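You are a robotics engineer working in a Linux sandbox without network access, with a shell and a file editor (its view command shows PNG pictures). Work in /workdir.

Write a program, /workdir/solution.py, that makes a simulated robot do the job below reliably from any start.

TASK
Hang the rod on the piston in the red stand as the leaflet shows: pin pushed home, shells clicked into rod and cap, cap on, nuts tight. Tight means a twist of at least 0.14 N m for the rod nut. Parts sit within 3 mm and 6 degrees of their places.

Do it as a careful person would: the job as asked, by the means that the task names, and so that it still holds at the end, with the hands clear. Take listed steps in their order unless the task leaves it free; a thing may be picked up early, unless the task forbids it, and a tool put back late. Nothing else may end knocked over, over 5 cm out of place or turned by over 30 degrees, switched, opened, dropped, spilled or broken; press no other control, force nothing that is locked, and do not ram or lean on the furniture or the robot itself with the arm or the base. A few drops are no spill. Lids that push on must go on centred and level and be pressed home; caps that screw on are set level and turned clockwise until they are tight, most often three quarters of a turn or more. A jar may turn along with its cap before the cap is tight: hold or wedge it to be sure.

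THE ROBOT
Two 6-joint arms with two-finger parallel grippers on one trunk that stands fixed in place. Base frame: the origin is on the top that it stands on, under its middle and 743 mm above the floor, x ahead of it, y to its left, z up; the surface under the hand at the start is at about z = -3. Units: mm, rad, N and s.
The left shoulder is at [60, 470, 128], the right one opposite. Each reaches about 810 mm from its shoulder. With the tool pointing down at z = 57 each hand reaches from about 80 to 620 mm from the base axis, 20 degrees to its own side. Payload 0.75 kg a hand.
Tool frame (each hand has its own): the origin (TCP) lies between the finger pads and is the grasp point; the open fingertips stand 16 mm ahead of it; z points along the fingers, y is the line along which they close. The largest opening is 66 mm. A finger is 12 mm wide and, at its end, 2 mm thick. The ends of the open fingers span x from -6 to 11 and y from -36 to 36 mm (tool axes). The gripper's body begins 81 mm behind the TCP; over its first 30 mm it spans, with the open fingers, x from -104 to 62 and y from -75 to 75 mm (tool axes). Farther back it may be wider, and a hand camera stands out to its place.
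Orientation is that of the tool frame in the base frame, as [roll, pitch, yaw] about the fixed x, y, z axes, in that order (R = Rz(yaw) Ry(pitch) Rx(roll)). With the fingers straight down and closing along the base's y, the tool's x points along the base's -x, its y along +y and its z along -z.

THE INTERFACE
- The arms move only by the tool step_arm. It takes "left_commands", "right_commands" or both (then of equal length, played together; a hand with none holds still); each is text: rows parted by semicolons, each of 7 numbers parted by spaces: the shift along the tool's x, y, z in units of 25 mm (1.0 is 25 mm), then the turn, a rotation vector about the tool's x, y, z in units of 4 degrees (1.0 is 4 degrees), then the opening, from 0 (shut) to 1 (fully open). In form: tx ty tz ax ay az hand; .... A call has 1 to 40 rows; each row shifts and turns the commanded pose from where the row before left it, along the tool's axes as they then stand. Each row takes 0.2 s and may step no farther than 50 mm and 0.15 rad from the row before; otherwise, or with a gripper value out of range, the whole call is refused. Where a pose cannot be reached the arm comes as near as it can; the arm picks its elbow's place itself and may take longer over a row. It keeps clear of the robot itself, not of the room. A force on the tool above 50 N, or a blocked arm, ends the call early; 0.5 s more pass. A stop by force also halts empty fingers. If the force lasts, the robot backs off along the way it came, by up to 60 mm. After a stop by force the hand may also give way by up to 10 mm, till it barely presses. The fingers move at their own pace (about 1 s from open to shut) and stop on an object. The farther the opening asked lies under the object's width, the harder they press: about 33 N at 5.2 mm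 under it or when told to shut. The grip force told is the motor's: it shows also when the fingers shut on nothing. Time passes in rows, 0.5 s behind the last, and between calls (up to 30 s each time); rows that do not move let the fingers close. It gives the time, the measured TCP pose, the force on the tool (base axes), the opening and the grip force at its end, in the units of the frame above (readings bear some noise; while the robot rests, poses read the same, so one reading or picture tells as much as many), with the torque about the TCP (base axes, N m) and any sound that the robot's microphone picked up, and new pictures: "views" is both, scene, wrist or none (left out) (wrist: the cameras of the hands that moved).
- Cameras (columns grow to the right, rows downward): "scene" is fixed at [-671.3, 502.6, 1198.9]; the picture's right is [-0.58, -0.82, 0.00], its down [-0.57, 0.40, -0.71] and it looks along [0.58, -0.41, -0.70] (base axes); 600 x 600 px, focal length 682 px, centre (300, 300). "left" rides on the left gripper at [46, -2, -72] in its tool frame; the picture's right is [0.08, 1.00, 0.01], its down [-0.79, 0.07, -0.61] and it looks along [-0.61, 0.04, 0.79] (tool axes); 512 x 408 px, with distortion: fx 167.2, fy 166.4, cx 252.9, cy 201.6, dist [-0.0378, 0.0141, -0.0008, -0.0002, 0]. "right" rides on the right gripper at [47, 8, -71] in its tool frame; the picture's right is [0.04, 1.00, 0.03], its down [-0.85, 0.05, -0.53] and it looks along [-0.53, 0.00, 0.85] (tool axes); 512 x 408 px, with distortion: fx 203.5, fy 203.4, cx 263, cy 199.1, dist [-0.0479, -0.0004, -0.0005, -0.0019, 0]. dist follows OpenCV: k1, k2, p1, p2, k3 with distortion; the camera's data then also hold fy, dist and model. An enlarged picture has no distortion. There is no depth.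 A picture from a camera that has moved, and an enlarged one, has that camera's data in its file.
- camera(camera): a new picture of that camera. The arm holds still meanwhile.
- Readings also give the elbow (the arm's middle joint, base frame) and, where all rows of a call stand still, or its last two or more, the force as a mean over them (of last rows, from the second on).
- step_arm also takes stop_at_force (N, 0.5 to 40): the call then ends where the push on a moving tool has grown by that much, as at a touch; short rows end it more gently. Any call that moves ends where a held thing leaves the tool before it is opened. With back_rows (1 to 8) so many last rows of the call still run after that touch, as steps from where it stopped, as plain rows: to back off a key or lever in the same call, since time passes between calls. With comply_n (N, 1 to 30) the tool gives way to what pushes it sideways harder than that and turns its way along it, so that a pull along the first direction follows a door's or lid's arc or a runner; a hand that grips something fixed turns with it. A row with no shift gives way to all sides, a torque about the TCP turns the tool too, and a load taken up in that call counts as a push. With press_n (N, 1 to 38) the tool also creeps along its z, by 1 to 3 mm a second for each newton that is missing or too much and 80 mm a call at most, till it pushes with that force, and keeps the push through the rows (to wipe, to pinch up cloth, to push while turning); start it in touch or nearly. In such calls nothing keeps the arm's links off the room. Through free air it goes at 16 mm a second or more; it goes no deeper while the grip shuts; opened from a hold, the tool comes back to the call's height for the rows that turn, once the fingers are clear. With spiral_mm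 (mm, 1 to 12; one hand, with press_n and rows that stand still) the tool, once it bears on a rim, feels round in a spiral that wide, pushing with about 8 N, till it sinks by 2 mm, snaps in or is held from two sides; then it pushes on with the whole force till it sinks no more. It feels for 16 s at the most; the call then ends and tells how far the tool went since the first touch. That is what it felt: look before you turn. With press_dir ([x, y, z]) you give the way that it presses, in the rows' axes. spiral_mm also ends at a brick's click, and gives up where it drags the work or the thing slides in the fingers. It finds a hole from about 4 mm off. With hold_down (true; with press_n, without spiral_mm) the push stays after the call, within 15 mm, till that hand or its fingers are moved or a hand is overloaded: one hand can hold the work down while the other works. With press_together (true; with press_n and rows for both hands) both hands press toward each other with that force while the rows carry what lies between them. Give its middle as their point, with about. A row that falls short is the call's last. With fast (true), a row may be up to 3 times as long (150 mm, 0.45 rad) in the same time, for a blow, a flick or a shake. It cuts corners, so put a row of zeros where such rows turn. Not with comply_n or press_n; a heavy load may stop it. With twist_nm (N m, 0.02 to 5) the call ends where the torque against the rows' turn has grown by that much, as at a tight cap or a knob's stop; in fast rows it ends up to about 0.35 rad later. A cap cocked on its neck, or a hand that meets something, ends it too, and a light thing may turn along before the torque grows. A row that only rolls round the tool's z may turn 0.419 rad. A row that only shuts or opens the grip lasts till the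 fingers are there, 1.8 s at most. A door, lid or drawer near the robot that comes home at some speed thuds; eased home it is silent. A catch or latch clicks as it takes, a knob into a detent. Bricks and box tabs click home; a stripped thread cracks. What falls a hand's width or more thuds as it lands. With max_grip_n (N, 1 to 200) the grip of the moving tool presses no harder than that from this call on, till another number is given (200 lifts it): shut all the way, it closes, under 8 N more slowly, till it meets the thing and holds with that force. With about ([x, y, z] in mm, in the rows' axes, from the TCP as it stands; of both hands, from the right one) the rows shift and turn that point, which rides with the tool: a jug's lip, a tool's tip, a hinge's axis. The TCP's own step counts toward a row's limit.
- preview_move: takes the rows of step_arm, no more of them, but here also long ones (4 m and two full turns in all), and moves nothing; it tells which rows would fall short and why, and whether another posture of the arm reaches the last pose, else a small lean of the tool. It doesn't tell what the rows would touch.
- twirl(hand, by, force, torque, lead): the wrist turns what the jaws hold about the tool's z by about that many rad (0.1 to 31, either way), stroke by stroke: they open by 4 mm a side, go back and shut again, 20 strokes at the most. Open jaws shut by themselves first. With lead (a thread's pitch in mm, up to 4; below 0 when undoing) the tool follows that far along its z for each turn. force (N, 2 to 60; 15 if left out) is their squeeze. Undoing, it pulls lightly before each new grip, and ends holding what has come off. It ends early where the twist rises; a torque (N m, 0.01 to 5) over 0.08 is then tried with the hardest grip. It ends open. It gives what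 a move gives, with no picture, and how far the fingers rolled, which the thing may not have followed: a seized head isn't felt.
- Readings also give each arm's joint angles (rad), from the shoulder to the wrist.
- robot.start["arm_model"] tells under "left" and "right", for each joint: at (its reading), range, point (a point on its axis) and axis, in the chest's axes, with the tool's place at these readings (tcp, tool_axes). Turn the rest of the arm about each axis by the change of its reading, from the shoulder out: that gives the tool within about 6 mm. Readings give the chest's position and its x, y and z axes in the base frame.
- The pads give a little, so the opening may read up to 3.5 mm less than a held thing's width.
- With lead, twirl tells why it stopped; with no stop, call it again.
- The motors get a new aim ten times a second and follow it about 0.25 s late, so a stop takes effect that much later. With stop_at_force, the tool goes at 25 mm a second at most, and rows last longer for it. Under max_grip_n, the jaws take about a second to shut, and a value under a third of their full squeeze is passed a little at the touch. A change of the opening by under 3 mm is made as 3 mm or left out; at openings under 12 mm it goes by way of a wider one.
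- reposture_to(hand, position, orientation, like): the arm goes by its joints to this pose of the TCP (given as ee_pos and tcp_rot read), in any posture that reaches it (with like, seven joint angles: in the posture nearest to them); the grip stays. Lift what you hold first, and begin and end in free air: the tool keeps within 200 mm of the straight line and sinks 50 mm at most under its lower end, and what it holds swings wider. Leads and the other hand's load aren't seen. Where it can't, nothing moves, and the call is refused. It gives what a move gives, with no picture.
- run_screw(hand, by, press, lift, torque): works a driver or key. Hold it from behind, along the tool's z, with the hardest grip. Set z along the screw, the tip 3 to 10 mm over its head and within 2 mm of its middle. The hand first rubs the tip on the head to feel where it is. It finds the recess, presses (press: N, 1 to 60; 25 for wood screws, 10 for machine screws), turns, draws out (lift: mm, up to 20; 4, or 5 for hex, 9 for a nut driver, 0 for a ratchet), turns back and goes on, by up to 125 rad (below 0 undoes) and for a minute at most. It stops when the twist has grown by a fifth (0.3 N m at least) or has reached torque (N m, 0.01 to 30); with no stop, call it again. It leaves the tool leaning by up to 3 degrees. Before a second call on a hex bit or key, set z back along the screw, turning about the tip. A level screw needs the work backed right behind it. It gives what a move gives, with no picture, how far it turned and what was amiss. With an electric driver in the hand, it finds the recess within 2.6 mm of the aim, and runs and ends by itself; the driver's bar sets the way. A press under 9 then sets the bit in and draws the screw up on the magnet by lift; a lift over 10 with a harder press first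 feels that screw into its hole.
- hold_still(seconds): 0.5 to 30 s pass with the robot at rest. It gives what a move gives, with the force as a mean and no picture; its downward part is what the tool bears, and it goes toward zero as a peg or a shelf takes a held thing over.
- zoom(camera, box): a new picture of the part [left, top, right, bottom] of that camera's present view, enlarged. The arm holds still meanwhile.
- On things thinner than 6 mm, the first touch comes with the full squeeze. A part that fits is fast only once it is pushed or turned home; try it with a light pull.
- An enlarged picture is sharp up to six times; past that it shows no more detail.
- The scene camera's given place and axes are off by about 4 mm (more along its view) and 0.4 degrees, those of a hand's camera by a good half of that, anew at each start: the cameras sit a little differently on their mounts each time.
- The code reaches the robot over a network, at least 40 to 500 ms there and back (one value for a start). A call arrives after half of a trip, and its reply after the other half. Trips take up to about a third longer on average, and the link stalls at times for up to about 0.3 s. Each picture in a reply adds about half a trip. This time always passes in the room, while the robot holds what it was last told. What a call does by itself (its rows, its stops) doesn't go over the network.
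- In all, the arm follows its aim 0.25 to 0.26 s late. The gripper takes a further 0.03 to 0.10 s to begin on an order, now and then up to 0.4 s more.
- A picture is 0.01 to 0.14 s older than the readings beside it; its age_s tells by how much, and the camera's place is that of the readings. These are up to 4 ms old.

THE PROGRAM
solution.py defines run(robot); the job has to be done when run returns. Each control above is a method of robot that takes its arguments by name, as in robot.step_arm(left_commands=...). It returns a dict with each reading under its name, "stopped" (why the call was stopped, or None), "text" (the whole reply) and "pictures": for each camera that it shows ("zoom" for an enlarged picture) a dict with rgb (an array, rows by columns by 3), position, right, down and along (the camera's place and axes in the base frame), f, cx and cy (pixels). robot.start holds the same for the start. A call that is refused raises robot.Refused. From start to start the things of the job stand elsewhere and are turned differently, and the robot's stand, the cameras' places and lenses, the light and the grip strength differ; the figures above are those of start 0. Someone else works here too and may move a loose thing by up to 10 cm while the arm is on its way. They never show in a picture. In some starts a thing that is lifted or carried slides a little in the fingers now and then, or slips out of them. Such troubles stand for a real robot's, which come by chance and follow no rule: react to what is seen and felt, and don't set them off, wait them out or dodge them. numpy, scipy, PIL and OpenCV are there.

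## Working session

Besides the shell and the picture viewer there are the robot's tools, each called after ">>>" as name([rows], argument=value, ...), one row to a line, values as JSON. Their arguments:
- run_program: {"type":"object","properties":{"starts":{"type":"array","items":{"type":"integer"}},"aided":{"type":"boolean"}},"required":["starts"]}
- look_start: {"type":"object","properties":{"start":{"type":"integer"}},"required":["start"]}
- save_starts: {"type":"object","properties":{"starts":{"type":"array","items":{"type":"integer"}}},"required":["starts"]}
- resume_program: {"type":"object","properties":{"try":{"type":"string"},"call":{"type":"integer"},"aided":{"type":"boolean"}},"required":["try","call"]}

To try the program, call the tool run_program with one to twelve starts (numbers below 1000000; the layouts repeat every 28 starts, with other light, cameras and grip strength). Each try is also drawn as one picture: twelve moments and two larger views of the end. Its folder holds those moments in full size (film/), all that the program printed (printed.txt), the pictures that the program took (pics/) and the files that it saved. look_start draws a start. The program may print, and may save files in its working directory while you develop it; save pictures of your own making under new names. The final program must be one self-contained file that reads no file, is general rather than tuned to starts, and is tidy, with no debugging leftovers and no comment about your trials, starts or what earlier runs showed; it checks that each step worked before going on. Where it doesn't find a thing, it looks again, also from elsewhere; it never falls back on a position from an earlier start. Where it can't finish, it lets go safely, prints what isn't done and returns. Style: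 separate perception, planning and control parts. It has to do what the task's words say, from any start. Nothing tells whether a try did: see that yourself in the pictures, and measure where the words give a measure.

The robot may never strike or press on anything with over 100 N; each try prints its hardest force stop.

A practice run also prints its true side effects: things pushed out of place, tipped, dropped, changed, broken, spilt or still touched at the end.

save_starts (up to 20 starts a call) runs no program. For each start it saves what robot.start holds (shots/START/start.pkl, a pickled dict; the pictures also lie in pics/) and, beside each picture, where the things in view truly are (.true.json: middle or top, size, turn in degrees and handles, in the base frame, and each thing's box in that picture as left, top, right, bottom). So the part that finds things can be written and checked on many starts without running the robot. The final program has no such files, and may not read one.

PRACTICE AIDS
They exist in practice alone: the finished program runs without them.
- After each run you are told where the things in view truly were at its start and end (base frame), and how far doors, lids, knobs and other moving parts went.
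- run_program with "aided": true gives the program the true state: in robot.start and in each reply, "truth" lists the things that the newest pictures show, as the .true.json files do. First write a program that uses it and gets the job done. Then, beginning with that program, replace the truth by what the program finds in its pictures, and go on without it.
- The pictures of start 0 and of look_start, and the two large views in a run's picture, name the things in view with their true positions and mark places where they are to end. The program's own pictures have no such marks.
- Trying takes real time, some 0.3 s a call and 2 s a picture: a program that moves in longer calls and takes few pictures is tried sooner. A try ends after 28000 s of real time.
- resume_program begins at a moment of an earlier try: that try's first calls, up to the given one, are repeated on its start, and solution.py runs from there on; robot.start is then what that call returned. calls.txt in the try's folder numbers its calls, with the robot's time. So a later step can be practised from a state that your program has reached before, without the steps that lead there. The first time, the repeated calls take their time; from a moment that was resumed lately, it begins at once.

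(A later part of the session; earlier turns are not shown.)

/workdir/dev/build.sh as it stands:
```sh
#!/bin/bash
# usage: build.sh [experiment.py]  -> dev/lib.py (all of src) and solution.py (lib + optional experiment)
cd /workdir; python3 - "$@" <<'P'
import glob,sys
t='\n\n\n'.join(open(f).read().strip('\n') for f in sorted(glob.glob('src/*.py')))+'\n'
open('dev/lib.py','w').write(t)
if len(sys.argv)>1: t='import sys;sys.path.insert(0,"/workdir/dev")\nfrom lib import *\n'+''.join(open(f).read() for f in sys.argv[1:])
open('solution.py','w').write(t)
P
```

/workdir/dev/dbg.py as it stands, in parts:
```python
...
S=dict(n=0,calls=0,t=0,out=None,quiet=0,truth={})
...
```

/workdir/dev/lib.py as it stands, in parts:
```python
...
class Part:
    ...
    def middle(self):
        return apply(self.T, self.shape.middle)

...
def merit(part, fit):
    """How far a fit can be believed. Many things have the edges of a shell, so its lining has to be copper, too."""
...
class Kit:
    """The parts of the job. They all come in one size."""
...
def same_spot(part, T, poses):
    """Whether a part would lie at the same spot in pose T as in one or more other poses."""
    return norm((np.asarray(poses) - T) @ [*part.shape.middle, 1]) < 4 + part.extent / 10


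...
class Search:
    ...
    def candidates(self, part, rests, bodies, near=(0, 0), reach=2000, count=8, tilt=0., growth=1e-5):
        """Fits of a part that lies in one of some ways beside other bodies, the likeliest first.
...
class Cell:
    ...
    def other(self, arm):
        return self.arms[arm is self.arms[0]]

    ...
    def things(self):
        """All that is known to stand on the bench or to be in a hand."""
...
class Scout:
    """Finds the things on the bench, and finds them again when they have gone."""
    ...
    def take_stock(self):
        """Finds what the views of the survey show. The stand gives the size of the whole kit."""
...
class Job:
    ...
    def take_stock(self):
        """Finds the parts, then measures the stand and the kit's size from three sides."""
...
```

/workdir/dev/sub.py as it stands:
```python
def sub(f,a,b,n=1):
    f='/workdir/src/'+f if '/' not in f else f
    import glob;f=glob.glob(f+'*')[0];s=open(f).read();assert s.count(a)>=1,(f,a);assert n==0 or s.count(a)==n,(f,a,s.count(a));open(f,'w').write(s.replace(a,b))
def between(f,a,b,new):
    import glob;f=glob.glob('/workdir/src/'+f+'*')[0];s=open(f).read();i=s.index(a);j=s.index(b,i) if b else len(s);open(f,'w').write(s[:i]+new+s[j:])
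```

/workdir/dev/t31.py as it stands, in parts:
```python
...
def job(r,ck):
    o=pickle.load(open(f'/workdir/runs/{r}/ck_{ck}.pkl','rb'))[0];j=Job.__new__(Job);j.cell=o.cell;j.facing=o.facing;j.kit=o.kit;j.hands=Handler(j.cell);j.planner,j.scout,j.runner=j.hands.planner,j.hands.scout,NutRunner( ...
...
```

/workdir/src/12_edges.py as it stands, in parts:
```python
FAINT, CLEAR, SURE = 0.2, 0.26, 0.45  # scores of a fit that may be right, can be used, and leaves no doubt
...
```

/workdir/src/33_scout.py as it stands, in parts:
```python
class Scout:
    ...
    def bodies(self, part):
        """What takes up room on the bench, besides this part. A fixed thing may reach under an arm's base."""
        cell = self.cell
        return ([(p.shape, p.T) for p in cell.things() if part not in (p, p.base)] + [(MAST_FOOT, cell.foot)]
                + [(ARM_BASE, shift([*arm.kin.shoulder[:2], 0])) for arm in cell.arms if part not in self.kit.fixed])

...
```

```bash
cd /workdir; cat src/33_scout.py
```

```text
class Scout:
    """Finds the things on the bench, and finds them again when they have gone."""

    REACH = 150  # mm round a place that one look covers

    def __init__(self, cell):
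        self.cell, self.kit = cell, cell.kit

    def bodies(self, part):
        """What takes up room on the bench, besides this part. A fixed thing may reach under an arm's base."""
        cell = self.cell
        return ([(p.shape, p.T) for p in cell.things() if part not in (p, p.base)] + [(MAST_FOOT, cell.foot)]
                + [(ARM_BASE, shift([*arm.kin.shoulder[:2], 0])) for arm in cell.arms if part not in self.kit.fixed])

    def size_up(self, search, part, slides=(0,)):
        """Finds a large thing and its size; it may stand farther along its y than it first seems."""
        def ranked(fits):
            return sorted(fits, key=lambda fit: fit.score * np.sqrt(fit.count) * (buried(fit.shape, fit.T, bodies) / 2 - 1))

        bodies, shapes = self.bodies(part), [Shape(*part.solids, size=size) for size in (0.96, 1.06)]
        spread = np.array([3, 0.02 * part.extent, 1, 0.005, 0.005, 0.02, 0.035])
        guesses = ranked(search.candidates(part, part.ways()[:1], bodies, growth=0.05))[:3]
        fit = ranked(Fit(shape, search.best_views(part, guess.T, 10), guess.T @ shift(y * EY), spread, 0.5, (0, 0, 0))
                     for guess, shape, y in itertools.product(guesses, shapes, slides))[0]
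        part.resize(fit.shape.size * fit.size)
        fit = measure(part, search.best_views(part, fit.T, 10), fit.T, 0.4 * spread, 0.5, (0, 0, 0))
        part.resize(part.size * fit.size)
        part.found(fit.T)

    def take_stock(self):
        """Finds what the views of the survey show. The stand gives the size of the whole kit."""
        kit, search = self.kit, Search(self.cell.bench, self.cell.bench.views)
        for part in self.cell.things():
            part.T, part.lost = None, True
        laden_stand = Part('stand', stand_solids() + piston_solids(), twins=kit.stand.twins[1:])
        self.size_up(search, laden_stand)
        kit.resize(laden_stand.size)
        for part in (kit.stand, kit.piston):
            part.found(laden_stand.T)
        self.size_up(search, kit.leaflet, range(-100, 101, 25))
        resting_pin = Part('pin on its rest', pin_rest_solids() + pin_solids(PIN_REST_HEIGHT), twins=kit.pin_rest.twins[1:])
        resting_pin.resize(kit.size)
        for part in (kit.rod, kit.cradle, kit.tray, resting_pin, kit.cap, *kit.shells, *kit.nuts):
            ways = part.ways(2) if part in kit.shells else part.ways()[:1]
            fit = search.candidates(part, ways, self.bodies(part), count=5)[0]
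            if merit(part, fit) > CLEAR:
                part.found(fit.T)
                if part is resting_pin:
                    kit.pin_rest.found(fit.T)
                    kit.pin.found(fit.T @ shift(PIN_REST_HEIGHT * kit.size * EZ))

    def find_circlip(self):
        """Turns the piston's x toward the circlip. It is looked for in the bore that the scene camera faces."""
        piston, clip = self.kit.piston, Shape(*circlip_solids(), size=self.kit.size)
        facing, averted = sorted((piston.T @ twin for twin in piston.twins),
                                 key=lambda T: -apply(inv(T), self.cell.scene.T[:3, 3])[0])
        view = self.cell.picture(None, apply(facing, clip.corners))
        views = Fit(piston.shape, [view], facing, np.repeat([0.1, 0.001], 3), 1.).views
        piston.found(facing if Fit(clip, views, facing, np.repeat([0.1, 0.001], 3), 0.1).score > SURE else averted)

    def overlook(self, place):
        """Views of the bench round a place, from the scene camera and from the hands' cameras on several sides."""
        cell, area = self.cell, place + corners(*np.outer([-1, 1], [self.REACH, self.REACH, 0]))
        views, sides = [], []
        for arm in sorted(cell.arms, key=lambda arm: (bool(arm.held), norm(arm.kin.shoulder - place))):
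            for _, q in cell.viewpoints(arm, place, 230, 1.1, cell.space(arm, alone=True)):
                side = unit((arm.cal.tool(q) @ arm.cal.seat())[:3, 3] - place)
                if len(sides) < 4 and all(norm(side - other) > 0.4 for other in sides):
                    with contextlib.suppress(Failed):
                        cell.travel(arm, q)
                        if not arm.held:
                            arm.set_fingers(MAX_WIDTH)
                        cell.take_bearings(arm)
                        views += [cell.picture(arm, area)] + [cell.picture(None, area) for _ in range(len(sides) == 0)]
                        sides.append(side)
        return views or [cell.picture(None, area)]

    def confirm(self, part, poses, others=()):
        """Tests guesses at one spot, each also end over end, in enlarged pictures. Returns the best fit.

        One clear view can refute a guess, but it takes two to bear it out, or else some other views as well.
        """
        def refit(views, T):
            return Fit(part.shape, views, T, np.repeat([1, 0.05], 3), 0.6)

        def test():
            views, fits = self.cell.pictures(part.corners()), []
            for T, angle in itertools.product(poses, (0, np.pi)):
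                T = T @ shift(part.shape.middle) @ turn(0, angle) @ shift(-part.shape.middle)
                spread = np.maximum(lying_spread(T, 2, 6 / part.extent), np.repeat([1, 0.08], 3))
                fits.append(refit(views, Fit(part.shape, views, T, spread, 0.6).T))
            return max(fits, key=lambda fit: merit(part, fit))

        def clear(fit):
            return sum(search.count > 60 for search in fit.searches)

        part.T = poses[0]
        best = test()
        if clear(best) < (2 if merit(part, best) > CLEAR else 1) and self.cell.look_at([part], part.middle()):
            best = test()
        return refit([*best.views, *others], best.T) if others and clear(best) < 2 else best

    def places(self, near):
        """Spots on the bench to look at: a given one, then all others, the nearest first."""
        grid = np.array([(x, y, self.cell.bench.z) for x in (70, 280, 490) for y in range(-440, 441, 220)])
        in_leaflet = -block_distances(np.array(part_blocks(self.kit.leaflet)), np.pad(grid + 50 * EZ, ((0, 0), (0, 1))))
        return [np.r_[near[:2], self.cell.bench.z], *sorted(grid[in_leaflet.max(1) < 40], key=lambda p: norm(p - near))]

    def comb(self, part, place):
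        """Tested guesses for a part that lies or leans near a place."""
        last, part.T, bodies, tested = part.T, None, self.bodies(part), []
        try:
            search = Search(self.cell.bench, self.overlook(place))
            fits = search.candidates(part, part.ways() + part.leanings(), bodies, place, self.REACH, 50, 0.08)
            poses = [fit.T for fit in fits if fit.score > FAINT and fit.count > part.shape.crease.sum() / 2]
            for T in list(itertools.compress(poses, uncrowded(part, poses, 1)))[:4]:
                if not any(merit(part, fit) > SURE for fit in tested):
                    fit = self.confirm(part, [U for U in poses if same_spot(part, T, U)], search.best_views(part, T, 3))
                    tested += [] if buried(part.shape, fit.T, bodies) else [fit]
            return tested
        finally:
            part.T = last

    def make_sure(self, part, *hints):
        """Looks for a part if it is lost: where it was, at some poses that it may have taken, and all over the bench."""
        if not part.lost:
            return
        near, part.base = (self.kit.stand if part.T is None else part).middle(), None
        guesses = [] if part.T is None else (*hints, *part.origins[-1:], part.T)
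        guesses = [T for T in guesses if norm(apply(T, part.shape.middle) - near) < 100]
        for place in self.places(near):
            fits = self.comb(part, place) + [self.confirm(part, [T]) for T in guesses]
            best, guesses = max(fits, key=lambda fit: merit(part, fit), default=None), []
            if best and merit(part, best) > (CLEAR + SURE) / 2:
                last = best.T if part.T is None else part.T
                return part.found(min((best.T @ twin for twin in part.twins), key=lambda T: gap(T, last)[1]))
        raise Failed(f'the {part.name} was not found')
```

```bash
cd /workdir; cat src/14_search.py
```

```text
def same_spot(part, T, poses):
    """Whether a part would lie at the same spot in pose T as in one or more other poses."""
    return norm((np.asarray(poses) - T) @ [*part.shape.middle, 1]) < 4 + part.extent / 10


def uncrowded(part, poses, most):
    """Tells for each of a part's poses whether it is one of the first so many at its spot."""
    poses = np.array(poses)
    return (np.sum(same_spot(part, T, poses[:i])) < most for i, T in enumerate(poses))


class Search:
    """Combs the bench for a part, by the level edges on which several views agree."""

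    CELL, LAYER, SECTORS = 2, 3, 12  # mm a cell, mm between heights, directions of edges

    def __init__(self, bench, views):
        self.bench, self.views, self.layers = bench, views, {}
        self.size = tuple(n // self.CELL for n in bench.SIZE)
        self.fields = [self.field(view) for view in views]

    def cells(self, points):
        return (np.asarray(points)[..., :2] - self.bench.CORNER + 0.5) / self.CELL - 0.5

    def points(self, cells):
        return self.bench.points((np.asarray(cells) + 0.5) * self.CELL - 0.5)

    def field(self, view):
        """A view from above: its edges as doubled-angle vectors times its weight, and that weight."""
        image = blur(self.bench.flatten(view, np.sqrt(view.rgb + np.float32(10))), 0.7)
        gx, gy = cv2.Sobel(image, -1, 1, 0), cv2.Sobel(image, -1, 0, 1)
        field = cv2.resize(np.dstack([(gx * gx - gy * gy).sum(2), 2 * (gx * gy).sum(2)]), self.size)
        weight = cv2.erode(cv2.resize(self.bench.sharpness(view), self.size), np.ones((3, 3)))
        coarse = cv2.resize(weight, None, fx=0.2, fy=0.2) > 0
        coarse[coarse] = ~view.hidden(self.points(np.argwhere(coarse)[:, ::-1] * 5 + 2) + (PLATE_HEIGHT + 1) * EZ)
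        weight *= cv2.resize(coarse.astype(np.float32), self.size)
        usual = np.percentile(norm(field[weight > 0]), 80) if weight.any() else 1
        return np.dstack([field * (weight / (norm(field) + np.float32(usual)))[..., None], weight])

    def layer(self, index):
        """For each direction, how surely there is an edge in each cell at one height."""
        if index not in self.layers:
            total = 0
            for view, field in zip(self.views, self.fields):
                share = index * self.LAYER / (view.T[2, 3] - self.bench.z)
                shrink = np.column_stack([np.eye(2) * (1 - share), self.cells(view.T[:3, 3]) * share])
                total = total + cv2.warpAffine(field, shrink, self.size)
            mean = total[..., :2] / (total[..., 2:] + np.float32(0.1))
            turns = np.arange(self.SECTORS, dtype=np.float32) * np.float32(2 * np.pi / self.SECTORS)
            maps = [np.maximum(mean[..., 0] * np.cos(a) + mean[..., 1] * np.sin(a) - 0.3 * norm(mean), 0) for a in turns]
            self.layers[index] = [cv2.convertScaleAbs(m + cv2.dilate(m, None), alpha=180) for m in maps]
        return self.layers[index]

    def stencil(self, shape, T):
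        """Level edge points, with their directions, that show from above when a body has pose T."""
        shown = []
        for x, y in hexagon(200):
            eye = apply(inv(T), (x, y, 500))
            edges = shape.facing(eye)
            shown.append(edges[~shape.blocks(edges[:, 0], eye), :2])
        edges = np.concatenate(shown)
        points, tangents = apply(T, edges[:, 0]), edges[:, 1] @ T[:3, :3].T
        level = np.flatnonzero((np.abs(tangents[:, 2]) < 0.8) & (points[:, 2] < 66))
        chosen = np.random.default_rng(0).choice(level, 120)
        return points[chosen], np.arctan2(tangents[chosen, 1], tangents[chosen, 0])

    def sweep(self, part, rest, window):
        """For each cell of a window, the best likeness to a part lying there, and the turn that gives it."""
        points, headings = self.stencil(part.shape, rest)
        radius = norm(points[:, :2]).max()
        repeats = sum((rest @ twin @ inv(rest))[2, 2] > 0.99 for twin in part.twins)
        low, high = window
        best, turns = np.zeros((2, *(high - low)[::-1]), np.float32)
        for angle in np.linspace(0, 2 * np.pi / repeats, int(1.5 * radius / repeats) + 1, endpoint=False):
            offsets = np.round(points @ rot(2, angle).T / [self.CELL, self.CELL, self.LAYER]).astype(int)
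            sectors = np.round((headings + angle + np.pi / 2) / np.pi * self.SECTORS).astype(int) % self.SECTORS
            likeness = np.zeros(best.shape, np.uint16)
            for offset, sector in zip(offsets, sectors):
                (x0, y0), (x1, y1) = np.maximum(low + offset[:2], 0), np.minimum(high + offset[:2], self.size)
                x, y = low + offset[:2]
                likeness[y0 - y:y1 - y, x0 - x:x1 - x] += self.layer(offset[2])[sector][y0:y1, x0:x1]
            turns[likeness > best] = angle
            best = np.maximum(best, likeness)
        return best / 255 / len(points), turns

    def taken(self, bodies, height):
        """The cells in which some bodies, given as (shape, pose), reach through a height."""
        mask = np.zeros(self.size[::-1], np.uint8)
        for shape, T in bodies:
            for low, high in shape.boxes:
                points = apply(T, corners(low - 2, high + 2))
                if points[:, 2].min() < self.bench.z + height < points[:, 2].max():
                    cv2.fillConvexPoly(mask, cv2.convexHull(np.round(self.cells(points)).astype(np.int32)), 1)
        return mask > 0

    def guesses(self, part, rests, bodies, near, reach, count):
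        """The likeliest (likeness, pose) of a part within reach of a place."""
        window = np.clip(self.cells(np.add(near[:2], [[-reach], [reach]])), [[0, 0], [9, 9]],
                         np.subtract(self.size, [[9], [0]])).astype(int)
        (x0, y0), (x1, y1) = window
        found, covered = [], 0
        if part.extent > 400:
            covered = cv2.resize(grow(grow(self.bench.bare, -25), 50).astype(np.uint8), self.size)
        for rest in rests:
            likeness, turns = self.sweep(part, rest, window)
            barred = self.taken(bodies, apply(rest, part.shape.middle)[2]) | (covered > 0)
            if apply(rest, part.shape.edges[:, 0])[:, 2].min() > 1:
                barred |= ~self.taken(bodies, 2)
            likeness[barred[y0:y1, x0:x1]] = 0
            for _ in range(count):
                _, peak, _, cell = cv2.minMaxLoc(likeness)
                found.append((peak, pose(rot(2, turns[cell[::-1]]), self.points(window[0] + cell)) @ rest))
                cv2.circle(likeness, cell, int(4 + part.extent / 12), 0, -1)
        found.sort(key=lambda guess: -guess[0])
        found = itertools.compress(found, uncrowded(part, [T for _, T in found], 3))
        return sorted(itertools.islice(found, 6 * count), key=lambda guess: buried(part.shape, guess[1], bodies, 0.12))[:count]

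    def best_views(self, part, T, count):
        """The views that show most of a part at pose T."""
        column, row = np.clip(self.cells(apply(T, part.outline)), 0, np.subtract(self.size, 1)).astype(int).T
        weights = np.array([field[row, column, 2].mean() for field in self.fields])
        return [self.views[i] for i in np.argsort(-weights)[:count] if weights[i] > 0]

    def candidates(self, part, rests, bodies, near=(0, 0), reach=2000, count=8, tilt=0., growth=1e-5):
        """Fits of a part that lies in one of some ways beside other bodies, the likeliest first.

        tilt and growth are the doubts in its way to lie and in its size.
        """
        rated = []
        for likeness, T in self.guesses(part, rests, bodies, near, reach, count):
            spread = np.r_[np.maximum(lying_spread(T, 2.5, 0.06), np.repeat([1, tilt], 3)), growth]
            fit = Fit(part.shape, self.best_views(part, T, 5 + int(part.extent / 100)), T, spread, 0.5)
            rated.append((likeness + merit(part, fit) - 0.3 * buried(part.shape, fit.T, bodies), fit))
        return [fit for _, fit in sorted(rated, key=lambda pair: -pair[0])]
```

```bash
cd /workdir; cat src/36_job.py
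```

```text
class Job:
    """The leaflet's steps."""

    TRIES = 9
    PIN_FORCE, SHELL_FORCE = 19, 43  # N at the most, in a steady push
    SHOVES = range(26, 41, 2)  # N, for a tight pin
    # How far a base may have moved since it was last seen: shifts and turns.
    PLAY = {'piston': (0.5, 0.5, 0.1, 0.003, 0.003, 0.02), 'rod': (0.3, 0.3, 0.2, 0.01, 0.01, 0.02),
            'cap': (1.5, 1.5, 0.5, 0.01, 0.01, 0.03)}

    def __init__(self, robot):
        self.cell = Cell(robot)
        self.kit, self.hands = self.cell.kit, Handler(self.cell)
        self.planner, self.scout, self.runner = self.hands.planner, self.hands.scout, NutRunner(self.hands)
        self.facing = None  # the pose in which the piston is to stand

    def steps(self):
        """What has to come about, in order, and the call that does it."""
        kit = self.kit
        return [('bench mapped', self.cell.calibrate),
                ('parts found', self.take_stock),
                ("piston's bore within reach", self.turn_piston),
                ('rod in the piston', self.hang_rod),
                ('pin started', self.start_pin),
                ('pin pushed home', self.drive_pin),
                ('shell clicked into the rod', lambda: self.fit_shell(0, kit.rod, kit.big_end())),
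                ('shell clicked into the cap', lambda: self.fit_shell(1, kit.cap, np.eye(4))),
                ('cap on', self.put_cap),
                ('first nut on', lambda: self.start_nut(0)),
                ('second nut on', lambda: self.start_nut(1)),
                ('first nut run down', lambda: self.tighten_nut(0, np.inf)),
                ('second nut run down', lambda: self.tighten_nut(1, np.inf)),
                ('first nut tight', lambda: self.tighten_nut(0, 0.6)),
                ('second nut tight', lambda: self.tighten_nut(1, 0.6)),
                ('rod set straight', self.straighten),
                ('pin checked', self.check_pin)]

    def attempt(self, step):
        """Carries out a step. After trouble the hands get clear, and it is begun anew."""
        self.cell.link.clicked = False
        for count in range(1, self.TRIES + 1):
            try:
                return step()
            except Exception as trouble:  # whatever it was, the hands have to get clear
                print(f'Trouble: {trouble}.')
                self.recover(put_away=count % 3 == 0)
        raise Failed('a step keeps failing')

    def recover(self, put_away):
        for arm in sorted(self.cell.arms, key=lambda arm: bool(arm.held)):
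            arm.shunned.append(arm.goal)
            with contextlib.suppress(Failed):
                self.hands.get_clear(arm)
                if arm.held and (put_away or not arm.feels(arm.grasp)):
                    self.hands.put_away(arm)

    def withdraw(self):
        """Takes both hands well clear of the work."""
        for arm in self.cell.arms * 2:
            with contextlib.suppress(Failed):
                self.cell.travel(arm, arm.home, None)

    def take_stock(self):
        """Finds the parts, then measures the stand and the kit's size from three sides."""
        cell, stand, views = self.cell, self.kit.stand, []
        self.scout.take_stock()
        for arm in cell.arms:
            if cell.face(arm, [stand], stand.middle(), 220, 0.8):
                views.append(cell.picture(arm, stand.corners()))
        views.append(cell.picture(None, stand.corners()))
        for doubt in (3, 0.5):
            fit = measure(stand, views, stand.T, doubt * np.array([1, 1, 0.5, 0.001, 0.001, 0.01, 0.005]), 0.5)
            stand.found(fit.T @ shift(stand.shape.middle * (1 - fit.size)))
            self.kit.piston.found(stand.T)
            self.kit.resize(self.kit.size * fit.size)
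        self.scout.find_circlip()
        costs = [self.pin_cost(self.kit.piston.T @ twin) for twin in stand.twins]
        self.facing = self.kit.piston.T @ stand.twins[int(costs[0] > costs[1] + 13)]

    def present(self, part, goal, point):
        """Brings a part to where its way in begins, with the other hand looking on at a point.

        Returns the arm, and that way as seen from the part's base.
        """
        move, base = self.hands.fetch(part, goal), goal.bases[0]
        self.cell.face(self.cell.other(move.arm), [part, base], point, avoid=move.path @ move.grasp.T)
        return move.arm, inv(base.T) @ move.path

    def measure_base(self, base, points, arm=None):
        """Takes views of some points of a base, and sets them right on it."""
        views = self.cell.pictures(apply(base.T, points), arm)
        if base is self.kit.piston:
            views = Fit(self.kit.stand.shape, views, self.kit.stand.T, np.repeat([0.1, 0.001], 3), 1.).views
        fit = measure(base, views, base.T, self.PLAY[base.name], 0.5 if base is self.kit.piston else 1., (0, 0, 0))
        base.found(fit.T)
        return fit.views

    def align(self, arm, base, points, doubt):
        """Measures how the held part stands to the base that it goes into."""
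        part, views = arm.held, self.measure_base(base, points, arm)
        spread = doubt * np.repeat([1, min(part.extent / 2400, 0.025)], 3)
        arm.carry(part, measure(part, views, part.T, spread, 0.15, apply(inv(arm.hold), TIP)).T)

    def insert(self, arm, base, points, T, nose, stroke, force, short=5, guided=False):
        """Lines the held part up a stroke away from pose T in its base's frame, and pushes it there.

        If it stays so many mm short, it has caught: it is drawn back and lined up anew, later a little to one side.
        """
        for spread in (0, 0, 0.4, 0.6):
            aside = spread * unit(np.cross(stroke, self.planner.random.standard_normal(3)))
            arm.hover(shift(-stroke) @ base.T @ T, nose, unit(stroke))
            self.align(arm, base, points, 0.7)
            arm.hover(shift(aside - stroke) @ base.T @ T, nose, unit(stroke))
            if arm.feed(shift(aside) @ base.T @ T, nose, unit(stroke), force, guided) < short:
                return
            arm.relax()
            arm.slide(arm.trail.pop(), 5)
        raise Failed(f'the {arm.held.name} catches on the {base.name}')

    def inspect(self, part, base, points, spread=(1, 1, 1, 0.03, 0.03, 0.03)):
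        """Measures how a part that has been let go sits on its base. Until that has worked, it counts as lost."""
        part.found(part.T, base)
        part.lost = True
        self.cell.expose(part, apply(base.T, points).mean(0))
        views = self.measure_base(base, points)
        part.found(measure(part, views, base.T @ part.seat, spread, 0.15, (0, 0, 0)).T, base)

    def sits(self, part, T, length, angle):
        """Whether a part is out of the hands and within so many mm and degrees of pose T."""
        self.cell.things()
        limits = np.r_[np.broadcast_to(length, 3), np.broadcast_to(angle, 3) * DEG]
        return not self.cell.holder(part) and bool(np.all(np.abs(part.offset(T)) < limits))

    def turn_piston(self):
        """Turns the piston in its stand, stroke by stroke, if the pin could not be brought in as it stood.

        Shutting the fingers turns it by some degrees, so it is measured anew in each grip.
        """
        piston, hands = self.kit.piston, self.hands

        def remaining():
            return untwist(inv(piston.T) @ self.facing)[5]

        self.scout.make_sure(piston)
        for _ in range(14):
            if abs(remaining()) < 2.5 * DEG:
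                return
            plan = self.planner.swivel(piston, remaining() + 6 * DEG * np.sign(remaining()))
            require(plan, 'no hand can turn the piston')
            _, arm, grasp, path, _ = plan[0]
            hands.approach(piston, plan[0])
            hands.close_on(arm, piston, piston.T, grasp)
            piston.found(hands.sight(arm, piston, lying_spread(piston.T, 1, 0.1)))
            hold, angle = inv(piston.T) @ arm.pose(), min(remaining(), untwist(inv(path[0]) @ path[-1])[5], key=abs)
            for step in np.linspace(0, angle, len(path))[1:]:
                arm.slide(piston.T @ turn(2, step) @ hold, 3)
            piston.found(self.facing @ turn(2, angle - remaining()))
            hands.let_go(arm, Planner.STANDOFF)
            piston.found(hands.sight(arm, piston, lying_spread(piston.T, 1, 0.05)))
            self.measure_base(piston, corners((-50, -50, 10), (50, 50, 70)), arm)
        raise Failed('the piston does not turn')

    def hang_rod(self):
        kit, k = self.kit, self.kit.size
        rod, piston, nose = kit.rod, kit.piston, np.zeros(3)
        whole, lower = corners((-40, -60, 25), (40, 60, 270)), corners((-35, -40, 25), (35, 40, 200))
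        self.scout.make_sure(piston)
        self.scout.make_sure(rod, kit.bore())
        if not self.sits(rod, kit.bore(), 1.5, 4):
            goal = from_above(kit.bore(), 95 * k, [piston, kit.stand])
            arm, way = self.present(rod, goal, apply(kit.bore(), 50 * EZ))
            self.align(arm, piston, whole, 2)
            past_jaws = inv(piston.T) @ self.facing @ raised(way[-1], 35 * k)
            self.insert(arm, piston, whole, past_jaws, nose, -49 * k * EZ, 4)
            self.insert(arm, piston, lower, raised(way[-1], -2.5), nose, -34.5 * k * EZ, 8)
            self.hands.let_go(arm, 90)
            self.inspect(rod, piston, lower)
        require(self.sits(rod, kit.bore(), 1.5, 4), "the rod's eye is not in line with the piston's bore")

    def pin_goal(self):
        """The pin's way until it has passed half the rod's eye."""
        kit = self.kit
        return Goal([kit.bore() @ shift((depth - BOSS_FACE - PIN_HALF) * kit.size * EX) for depth in (-4, 10, 30)],
                    [kit.piston, kit.stand, kit.rod])

    def pin_pushes(self):
        """The (cost, tool pose) in which the shut fingers' corner bears on the rim of the pin's end."""
        k = self.kit.size
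        return [(cost + abs(roll) / 100, self.kit.bore() @ shift(-PIN_HALF * k * EX) @ turn(0, roll * DEG)
                 @ frame(leaning(1, -lean - 5 * side), side * EY, -7 * k * EZ) @ shift(-TIP + 5 * side * EX))
                for roll in range(-75, 76, 15) for side in (1, -1)
                for lean, cost in ((22, 3.5), (25, 1.8), (30, 0.7), (40, 0.2), (50, 0.2))]

    def pin_cost(self, T):
        """How hard it would be to fit the pin if the piston had pose T."""
        kit = self.kit
        with self.cell.supposing(kit.piston, T), self.cell.supposing(kit.rod, kit.bore()):
            push = self.planner.poke(self.pin_pushes(), -36 * kit.size * T[:3, 0], 0, self.pin_goal().bases)
            return self.planner.put_cost(kit.pin, self.pin_goal()) + total(push)

    def pin_is_started(self):
        return self.sits(self.kit.pin, self.kit.bore(), (52 * self.kit.size, 3, 3), 10)

    def pin_shortfall(self):
        """Measures how many mm the pin has yet to go."""
        pin, piston = self.kit.pin, self.kit.piston
        pin.found(self.kit.bore() @ shift(pin.offset(self.kit.bore())[0] * EX))
        tail = pin.offset(piston.T)[0] - PIN_HALF * pin.size
        self.inspect(pin, piston, corners((tail - 10, -35, 12), (0, 35, 70)), (2.5, 0.3, 0.3, 0.001, 0.01, 0.01))
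        return -pin.offset(self.kit.bore())[0]

    def start_pin(self):
        kit = self.kit
        pin, piston, scene = kit.pin, kit.piston, corners((-100, -30, 17), (10, 30, 67))
        self.scout.make_sure(piston)
        self.scout.make_sure(pin, self.pin_goal().path[-1], kit.bore())
        if not self.pin_is_started():
            arm, way = self.present(pin, self.pin_goal(), apply(kit.bore(), -40 * EX))
            inward, nose = piston.T[:3, 0], PIN_HALF * kit.size * way[-1][0, :3]
            self.align(arm, piston, scene, 2)
            self.insert(arm, piston, scene, way[1], nose, 14 * kit.size * inward, 14, 7, True)
            missing = arm.feed(piston.T @ way[2], nose, inward, self.PIN_FORCE, guided=True)
            for force in self.SHOVES:
                if missing > 12:
                    missing = arm.shove(piston.T @ way[2] @ inv(arm.hold), inward, force)
            self.hands.let_go(arm)
            self.pin_shortfall()
        require(self.pin_is_started(), 'the pin is not in the bore')

    def drive_pin(self):
        """Pushes the pin on until the circlip stops it."""
        self.start_pin()
        kit = self.kit
        pin, bore, inward = kit.pin, kit.bore(), kit.bore()[:3, 0]
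        way = (pin.offset(bore)[0] - 4) * inward
        arm, start, end = self.hands.reach_for(self.pin_pushes(), way, 0, [pin, *self.pin_goal().bases])
        arm.slide(start, 5)
        arm.settle(start, loose=inward)
        arm.push(shift(-1.5 * inward) @ end, inward, self.PIN_FORCE)
        tight = arm.effort + 4 > self.PIN_FORCE
        missing = arm.push(shift(3 * inward) @ end, inward, min(arm.effort + 6, self.PIN_FORCE)) - 3
        for force in self.SHOVES:
            if tight:
                missing = arm.shove(end, inward, force)
                tight = missing > 2
        pin.found(shift(-max(missing, 0) * inward) @ bore)
        arm.relax()
        arm.slide(backed(start, 15))
        require(self.pin_shortfall() < 1.5, 'the pin does not go home')

    def check_pin(self):
        kit = self.kit
        self.cell.look_at([kit.pin, kit.piston], apply(kit.bore(), -PIN_HALF * kit.size * EX))
        if kit.piston.lost or kit.pin.lost or self.pin_shortfall() > 1.5:
            self.drive_pin()

    def choose(self, parts, index, goals):
        """Of two like parts, gives each to the goal that it can reach more easily."""
        if index == 0 and not any(part.lost or part.base or self.cell.holder(part) for part in parts):
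            parts[:] = min(itertools.permutations(parts), key=lambda order: sum(
                min(total(self.planner.delivery(*pair)), 2 * Planner.FAIR) for pair in zip(order, goals)))
        self.scout.make_sure(parts[index], goals[index].path[-1])
        return parts[index]

    def shell_goals(self):
        kit = self.kit
        return [from_above(kit.rod.T @ kit.big_end(), 62, [kit.rod]), from_above(kit.cap.T, 40, [kit.cap])]

    def shell_cost(self):
        """How hard it is to set a shell into the cap where that lies."""
        return self.planner.put_cost(self.kit.shells[1], self.shell_goals()[1]) if self.kit.cap.T[2, 2] > 0.95 else np.inf

    def fit_shell(self, index, base, seat):
        kit, link = self.kit, self.cell.link
        scene = apply(seat, corners((-15, -40, -35), (15, 40, 33)))
        for part in (kit.rod, kit.cap):
            self.scout.make_sure(part)
        if base is kit.cap and not self.cell.holder(kit.shells[1]):
            self.hands.arrange(base, self.shell_cost)
        shell = self.choose(kit.shells, index, self.shell_goals())

        def sits(length, angle):
            return self.sits(shell, base.T @ seat, *((2.5, 7) if link.clicked else (length, angle)))

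        if not sits((10, 4, 6), (50, 20, 20)):
            self.lay_shell(shell, self.shell_goals()[index], scene)
        shell.found(shell.T, base)
        for remedy, limits in ((self.centre_shell, ((1.8, 4, 6), (50, 6, 6))), (self.level_shell, (6, (4, 9, 9)))):
            if not sits(*limits):
                remedy(shell, base.T @ seat)
                self.inspect(shell, base, scene, (1, 1, 1, 0.08, 0.03, 0.03))
        require(sits((1.8, 2, 3), 6), f'the shell lies askew in the {base.name}')
        if not link.clicked:
            self.press_shell(shell, base.T @ seat)
            self.inspect(shell, base, scene, (0.5, 0.5, 0.5, 0.02, 0.005, 0.005))
        require(sits((2.5, 2.5, 0.4), 6), f'the shell has not clicked into the {base.name}')

    def lay_shell(self, shell, goal, scene):
        """Lowers a shell as far as the fingertips can go, and lets it sink into its seat."""
        base, radius = goal.bases[0], SHELL_RADIUS * shell.size
        arm, way = self.present(shell, goal, goal.path[-1][:3, 3])
        self.cell.link.clicked = False
        self.align(arm, base, np.vstack([scene, way[0][:3, 3]]), 2)
        _, y, z = apply(inv(arm.hold), TIP + np.outer(np.linspace(-5, 5, 11), EX)).T
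        height = max(np.max(-z - np.sqrt(np.maximum(radius ** 2 - y ** 2, 0))), 0) + 0.5
        self.insert(arm, base, scene, raised(way[-1], height), -radius * EZ, (height - 20) * EZ, 3, 3)
        self.hands.let_go(arm, 60)
        shell.found(base.T @ way[-1])
        self.inspect(shell, base, scene, (1, 1, 1, 0.08, 0.03, 0.03))

    def centre_shell(self, shell, T):
        """Brings a shell between the faces of its seat, which has pose T, by shutting the fingers on those."""
        poses = [(abs(lean) / 10, T @ frame(leaning(0, lean), side * EX, -26 * shell.size * EZ) @ shift(-TIP))
                 for side in (1, -1) for lean in (0, 20, -20)]
        arm, _, end = self.hands.reach_for(poses, 40 * EZ, 50, [shell.base])
        arm.slide(end, 5)
        arm.settle(end)
        arm.set_fingers(18 * shell.size)
        arm.set_fingers(35)
        arm.slide(backed(arm.pose(), 60))
        shell.found(T @ turn(0, shell.offset(T)[3]))

    def level_shell(self, shell, T):
        """Pushes a shell's raised end down until it is flush with its seat, which has pose T."""
        roll = shell.offset(T)[3]
        flush = np.sign(roll) * (10.9 * np.cos(roll) + 11.4) * shell.size * EY
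        poses = [(abs(lean) / 5, T @ frame(leaning(1, lean), side * EX, flush) @ shift(-TIP))
                 for side in (1, -1) for lean in (0, 8, -8)]
        arm, _, end = self.hands.reach_for(poses, 35 * EZ, 13 * shell.size, [shell.base])
        above = raised(end, 4 + 22 * abs(np.sin(roll)))
        arm.slide(above, 5)
        arm.settle(above)
        arm.push(end, -EZ, 6)
        arm.relax()
        arm.slide(raised(arm.pose(), 45))
        shell.found(T)

    def press_shell(self, shell, T):
        poses = [(abs(lean) / 10, T @ frame(leaning(0, lean), side * EX, leaning(0, lean) * 20.1 * shell.size) @ shift(-TIP))
                 for side in (1, -1) for lean in (0, 10, -10)]
        arm, _, end = self.hands.reach_for(poses, 30 * EZ, 6, [shell.base])
        arm.slide(raised(end, 5), 5)
        arm.settle(raised(end, 5))
        arm.push(raised(end, -4), -EZ, self.SHELL_FORCE, guided=True,
                 done=lambda: self.cell.link.clicked or arm.force > self.SHELL_FORCE)
        arm.relax()
        arm.slide(backed(arm.pose(), 60))

    def put_cap(self):
        kit = self.kit
        cap, rod, nose = kit.cap, kit.rod, np.zeros(3)
        seat, studs = kit.big_end() @ turn(0, np.pi), (STUD_TOP - ROD_LENGTH) * kit.size
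        scene = apply(kit.big_end(), corners((-15, -42, -25), (15, 42, 70)))
        self.scout.make_sure(rod)
        self.scout.make_sure(cap, rod.T @ seat)
        if not self.sits(cap, rod.T @ seat, 1.5, 4):
            arm, way = self.present(cap, from_above(rod.T @ seat, studs + 10, [rod]), apply(rod.T @ seat, -studs * EZ))
            self.align(arm, rod, scene, 2)
            self.insert(arm, rod, scene, raised(way[-1], -2.5), nose, -(studs + 4.5) * EZ, 10)
            self.hands.let_go(arm, 50)
            self.inspect(cap, rod, scene)
        require(self.sits(cap, rod.T @ seat, 1.5, 4), 'the cap does not sit on the rod')
        cap.found(cap.T, rod)

    def nut_goal(self, side):
        """A nut's way onto its stud, with as much of a first turn as a hand can give it there."""
        kit = self.kit
        top = kit.rod.T @ kit.stud(side)
        goals = [Goal([raised(top, 10), *(screwed(top, angle) for angle in np.linspace(0, spin, 4))], [kit.rod, kit.cap])
                 for spin in (2.1, 0.5)]
        return goals[int(self.planner.put_cost(kit.nuts[0], goals[0]) > Planner.FAIR)]

    def start_nut(self, index):
        """Sets a nut on its stud and gives it the first turn."""
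        kit, rod, nose = self.kit, self.kit.rod, np.zeros(3)
        self.scout.make_sure(rod)
        goals, thread = [self.nut_goal(side) for side in (-1, 1)], kit.stud(2 * index - 1, STUD_TOP - 5)
        nut = self.choose(kit.nuts, index, goals)
        if not self.sits(nut, rod.T @ thread, (3, 3, 7), (15, 15, 180)):
            arm, way = self.present(nut, goals[index], goals[index].path[1][:3, 3])
            scene = apply(way[1], corners((-25, -25, -43), (25, 25, 24)))
            self.align(arm, rod, scene, 2)
            self.insert(arm, rod, scene, raised(way[1], -5), nose, -7 * EZ, 6, 6)
            self.align(arm, rod, scene, 0.7)
            self.cell.things()
            require(norm(nut.offset(rod.T @ way[1])[:2]) < 1.1, 'the nut does not go onto its stud')
            self.runner.stroke(arm, nut, arm.pose() @ arm.hold, STUD_TOP - ROD_LENGTH - LUG_HEIGHT)
            self.runner.look(arm, nut)
        require(self.sits(nut, rod.T @ thread, (3, 3, 7), (15, 15, 180)), 'the nut is not on its stud')
        nut.found(nut.T, rod)

    def tighten_nut(self, index, play):
        self.start_nut(index)
        self.runner.tighten(self.kit.nuts[index], play)

    def straighten(self):
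        """Turns the rod and the piston back, as tightening the nuts has turned them in the stand."""
        rod, piston = self.kit.rod, self.kit.piston
        upright = self.facing @ shift(BORE_HEIGHT * rod.size * EZ)
        for part in (piston, rod):
            self.scout.make_sure(part)
        if not self.sits(rod, upright, 3, (4, 4, 2.5)):
            grasps = all_round(rod, fitting_grasps(rod))
            arm, _, end = self.hands.reach_for([(grasp.cost, rod.T @ grasp.T) for grasp in grasps], 75 * EZ, 52, [rod])
            rod.found(self.hands.close_on(arm, rod, rod.T, grasps[0]._replace(T=inv(rod.T) @ end)))
            hold, angle = inv(arm.pose()) @ rod.T, rod.offset(upright)[5]
            T = upright @ turn(2, -angle - np.sign(angle) * DEG) @ inv(upright) @ arm.pose()
            arm.slide(T, 3)
            arm.settle(T)
            rod.found(arm.pose() @ hold)
            self.hands.let_go(arm, 90)
            self.inspect(rod, piston, corners((-35, -40, 25), (35, 40, 200)))
        require(self.sits(rod, upright, 3, 4), 'the rod does not stand straight')


def run(robot):
    job = Job(robot)
    steps = job.steps()
    try:
        while steps:
            job.attempt(steps[0][1])
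            steps.pop(0)
    except Failed as trouble:
        job.recover(put_away=True)
        print(f"Gave up, as {trouble}. Not done: {', '.join(name for name, _ in steps)}.")
    job.withdraw()
```

```bash
cd /workdir; grep -n "def buried" -A14 src/*.py; grep -n "class Kit" -A50 src/13_parts.py; grep -n "def things" -A12 src/32_cell.py; awk 'length>130{print FILENAME": "FNR": "length}' src/*.py
```

```text
src/13_parts.py:191:def buried(shape, T, bodies, share=0.03):
src/13_parts.py-192-    """Whether more than a share of a body at pose T reaches into other bodies, which are given as (shape, pose)."""
src/13_parts.py-193-    points, inside = apply(T, shape.edges[::3, 0]), 0
src/13_parts.py-194-    for other, place in bodies:
src/13_parts.py-195-        local = apply(inv(place), points)
src/13_parts.py-196-        local = local[np.all((other.low < local) & (local < other.high), axis=1)]
src/13_parts.py-197-        inside += len(local) and other.holds(local).sum()
src/13_parts.py-198-    return inside > share * len(points)
src/13_parts.py-199-
src/13_parts.py-200-
src/13_parts.py-201-def measure(part, views, T, spread, slack, pivot=None):
src/13_parts.py-202-    """Fits a part near pose T, or farther off if that suits it clearly better. A part that does not show is lost."""
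src/13_parts.py-203-    fit = Fit(part.shape, views, T, spread, slack, pivot)
src/13_parts.py-204-    for factor in (2, 4):
src/13_parts.py-205-        if fit.score < SURE:
215:class Kit:
216-    """The parts of the job. They all come in one size."""
217-
218-    def __init__(self):
219-        half_turn = [turn(2, np.pi)]
220-        upright, flat, overturned = (turn(1, angle * DEG) for angle in (0, 90, 180))
221-        self.size = 1.
222-        self.leaflet = Part('leaflet', leaflet_solids())
223-        self.tray = Part('tray', tray_solids(), twins=half_turn)
224-        self.cradle = Part('cradle', cradle_solids(), twins=half_turn)
225-        self.pin_rest = Part('pin rest', pin_rest_solids(), twins=half_turn)
226-        self.stand = Part('stand', stand_solids(), twins=half_turn)
227-        self.piston = Part('piston', piston_solids(), twins=half_turn)
228-        self.rod = Part('rod', rod_solids(), 3.5, (0, 0, 78), half_turn, [flat])
229-        self.pin = Part('pin', pin_solids(), 0.9, rests=[upright, flat],
230-                        twins=[turn(2, i * np.pi) @ turn(0, i // 2 * 15 * DEG) for i in range(1, 48)])
231-        self.cap = Part('cap', cap_solids(), 1.6, (0, 0, -17), half_turn, [upright, flat, overturned, turn(0, np.pi / 2)])
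232-        self.shells = [Part('shell', shell_solids(), 0.2, (0, 0, -14), half_turn, [upright, flat, overturned])
233-                       for _ in range(2)]
234-        self.nuts = [Part('nut', nut_solids(), 0.1, (0, 0, 6), [turn(2, i * np.pi / 3) for i in range(1, 6)],
235-                          [upright, flat, overturned]) for _ in range(2)]
236-        self.fixed = [self.stand, self.piston, self.tray, self.cradle, self.pin_rest]
237-        self.loose = [self.rod, self.pin, self.cap, *self.shells, *self.nuts]
238-
239-    def resize(self, size):
240-        self.size = size
241-        for part in self.fixed + self.loose:
242-            part.resize(size)
243-
244-    def bore(self):
245-        return self.piston.T @ shift(EZ * BORE_HEIGHT * self.size)
246-
247-    def big_end(self):
248-        """The big end's middle in the rod's frame."""
249-        return shift(EZ * ROD_LENGTH * self.size)
250-
251-    def stud(self, side, height=STUD_TOP):
252-        """A place on a stud in the rod's frame."""
253-        return shift(np.array([0, side * STUD_OFFSET, height]) * self.size)
36:    def things(self):
37-        """All that is known to stand on the bench or to be in a hand."""
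38-        for arm in self.arms:
39-            if arm.held:
40-                arm.held.T = arm.pose() @ arm.hold
41-        for part in self.kit.loose:
42-            if part.base:
43-                part.T = None if part.base.T is None else part.base.T @ part.seat
44-        return [p for p in (self.kit.leaflet, *self.kit.fixed, *self.kit.loose) if p.T is not None]
45-
46-    def blocks(self, apart):
47-        """Blocks for the robot's body and for all things, apart from some and from what sits on those."""
48-        things = [p for p in self.things() if p not in apart and not (p.base and p.base in apart)]
```

```bash
cd /workdir/dev; cat > /tmp/p.py <<'P'
from sub import *
sub('33',"""            fit = search.candidates(part, ways, self.bodies(part), count=5)[0]
            if merit(part, fit) > CLEAR:
""","""            fellows = [other.T for other in self.cell.things() if other.name == part.name]
            fits = search.candidates(part, ways, self.bodies(part), count=5)
            fit = next((fit for fit in fits if not any(same_spot(part, fit.T, T) for T in fellows)), None)
            if fit and merit(part, fit) > CLEAR:
""")
P
PYTHONPATH=.:$PYTHONPATH python3 /tmp/p.py; cd ..; grep -n "fellows" src/33_scout.py; dev/build.sh; python3 dev/lint.py; cat dev/t40.py; grep -n "class Fit" -A8 src/12_edges.py; grep -n "__len__\|__bool__" src/*.py
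```

```text
45:            fellows = [other.T for other in self.cell.things() if other.name == part.name]
47:            fit = next((fit for fit in fits if not any(same_spot(part, fit.T, T) for T in fellows)), None)
undefined side top
undefined x top
undefined z top
undefined y top
unused local tilt poses
unused local T residuals
unused local V residuals
unused local normals __init__
unused local points blocks
unused local eye blocks
unused local points holds
unused local solids both_sides
unused local side finger_solid
unused local width finger_solid
unused local mean layer
unused local column best_views
unused local row best_views
unused local width finger_balls
unused local outer finger_balls
unused local lines finger_balls
unused local part pinches
unused local point pinches
unused local approach pinches
unused local closing pinches
unused local width pinches
unused local cost pinches
unused local spare pinches
unused local part all_round
unused local piston skirt_grasps
unused local width skirt_grasps
unused local fingers skirt_grasps
unused local nut hooks
unused local space stroke
unused local cost meeting
unused local onward drag
unused local force bear
unused local point bear
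unused local bend line
unused local apart blocks
unused local width blockers
unused local points blockers
unused local middle pictures
unused local doubt find_fingertips
unused local part bodies
unused local k pin_pushes
unused local flush level_shell
unused local T press_shell
once []
attrs {'equations', 'Refused', 'jac', 'simplices', '_replace', 'bases', 'neighbors'}
long [(958, 127), (2189, 127)]
"""take_stock offline over one ck_0 per layout"""
from t31 import *
import glob,os
seen=set()
for d in sorted(glob.glob('/workdir/runs/0[45]*/ck_0.pkl'),reverse=True):
    r=d.split('/')[-2];n=int(r.split('start')[1])%28
    if n in seen: continue
    seen.add(n);j=job(r,0);S['cell']=j.cell
    for v in j.cell.bench.views: v.blockers=[(LINK if len(s.edges) and abs(s.high[2]-330)<1 else s,T) for s,T in v.blockers]
    f=Search.candidates;o=[]
    def c(s,part,rests,bodies,*a,**k):
        out=f(s,part,rests,bodies,*a,**k);o.append('%s %.2f'%(part.name[:3],merit(part,out[0])));return out
    Search.candidates=c
    j.cell.kit=j.kit=k=Kit();Scout(j.cell).take_stock()
    Search.candidates=f;print(n,r,*o[2:],[None if p.T is None else (inv(k.stand.T)@p.T)[:2,3].round().__abs__().tolist() for p in (k.cradle,k.tray)],flush=True)
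51:class Fit:
52-    """The pose at which a body's edges lie on the contours of some views.
53-
54-    The spread gives the doubt in the first guess: three shifts and three turns, along the body's
55-    axes and about a pivot, and its size. Each view may itself be off by slack mm; the views come
56-    back set right. The score is the share of the edges that were found.
57-    """
58-
59-    def __init__(self, shape, views, T, spread, slack=0.3, pivot=None):
```

```bash
cd /workdir/dev; cat > /tmp/t.py <<'P'
from t31 import *
for r in ('060_start261','060_start263'):
    j=job(r,0);S['cell']=j.cell
    j.cell.kit=j.kit=k=Kit();Scout(j.cell).take_stock()
    print(r,[(p.name,None if p.T is None else p.middle().round().tolist()) for p in k.loose],flush=True)
P
time PYTHONPATH=.:$PYTHONPATH python3 /tmp/t.py; cd ..; sed -n '958p;2189p' solution.py; cp solution.py dev/solution_061.py; head -3 solution.py; pgrep -af python | head
```

```text
060_start261 [('rod', [116.0, 184.0, 9.0]), ('pin', [145.0, 305.0, 21.0]), ('cap', [273.0, 132.0, 14.0]), ('shell', [218.0, -91.0, 8.0]), ('shell', [212.0, -98.0, 19.0]), ('nut', [37.0, -235.0, 6.0]), ('nut', [272.0, -171.0, 5.0])]
060_start263 [('rod', [238.0, 91.0, 1.0]), ('pin', [163.0, 239.0, 11.0]), ('cap', [295.0, -227.0, 6.0]), ('shell', [112.0, -221.0, 2.0]), ('shell', [211.0, -508.0, 1.0]), ('nut', [52.0, -172.0, -2.0]), ('nut', [288.0, -68.0, -4.0])]
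        return sorted(itertools.islice(found, 6 * count), key=lambda guess: buried(part.shape, guess[1], bodies, 0.12))[:count]
            if q is not None and space.clearance(q) > 22 and block_distances(self.UNKNOWN, np.vstack(space.body(q))).min() > 0:
"""Hangs a connecting rod on a piston: rod, pin, shells, cap and nuts.

PERCEPTION  locates the cameras on the bench's own speckle and fits edge models of the parts.
real	2m3.276s
user	3m35.173s
sys	0m0.304s
```

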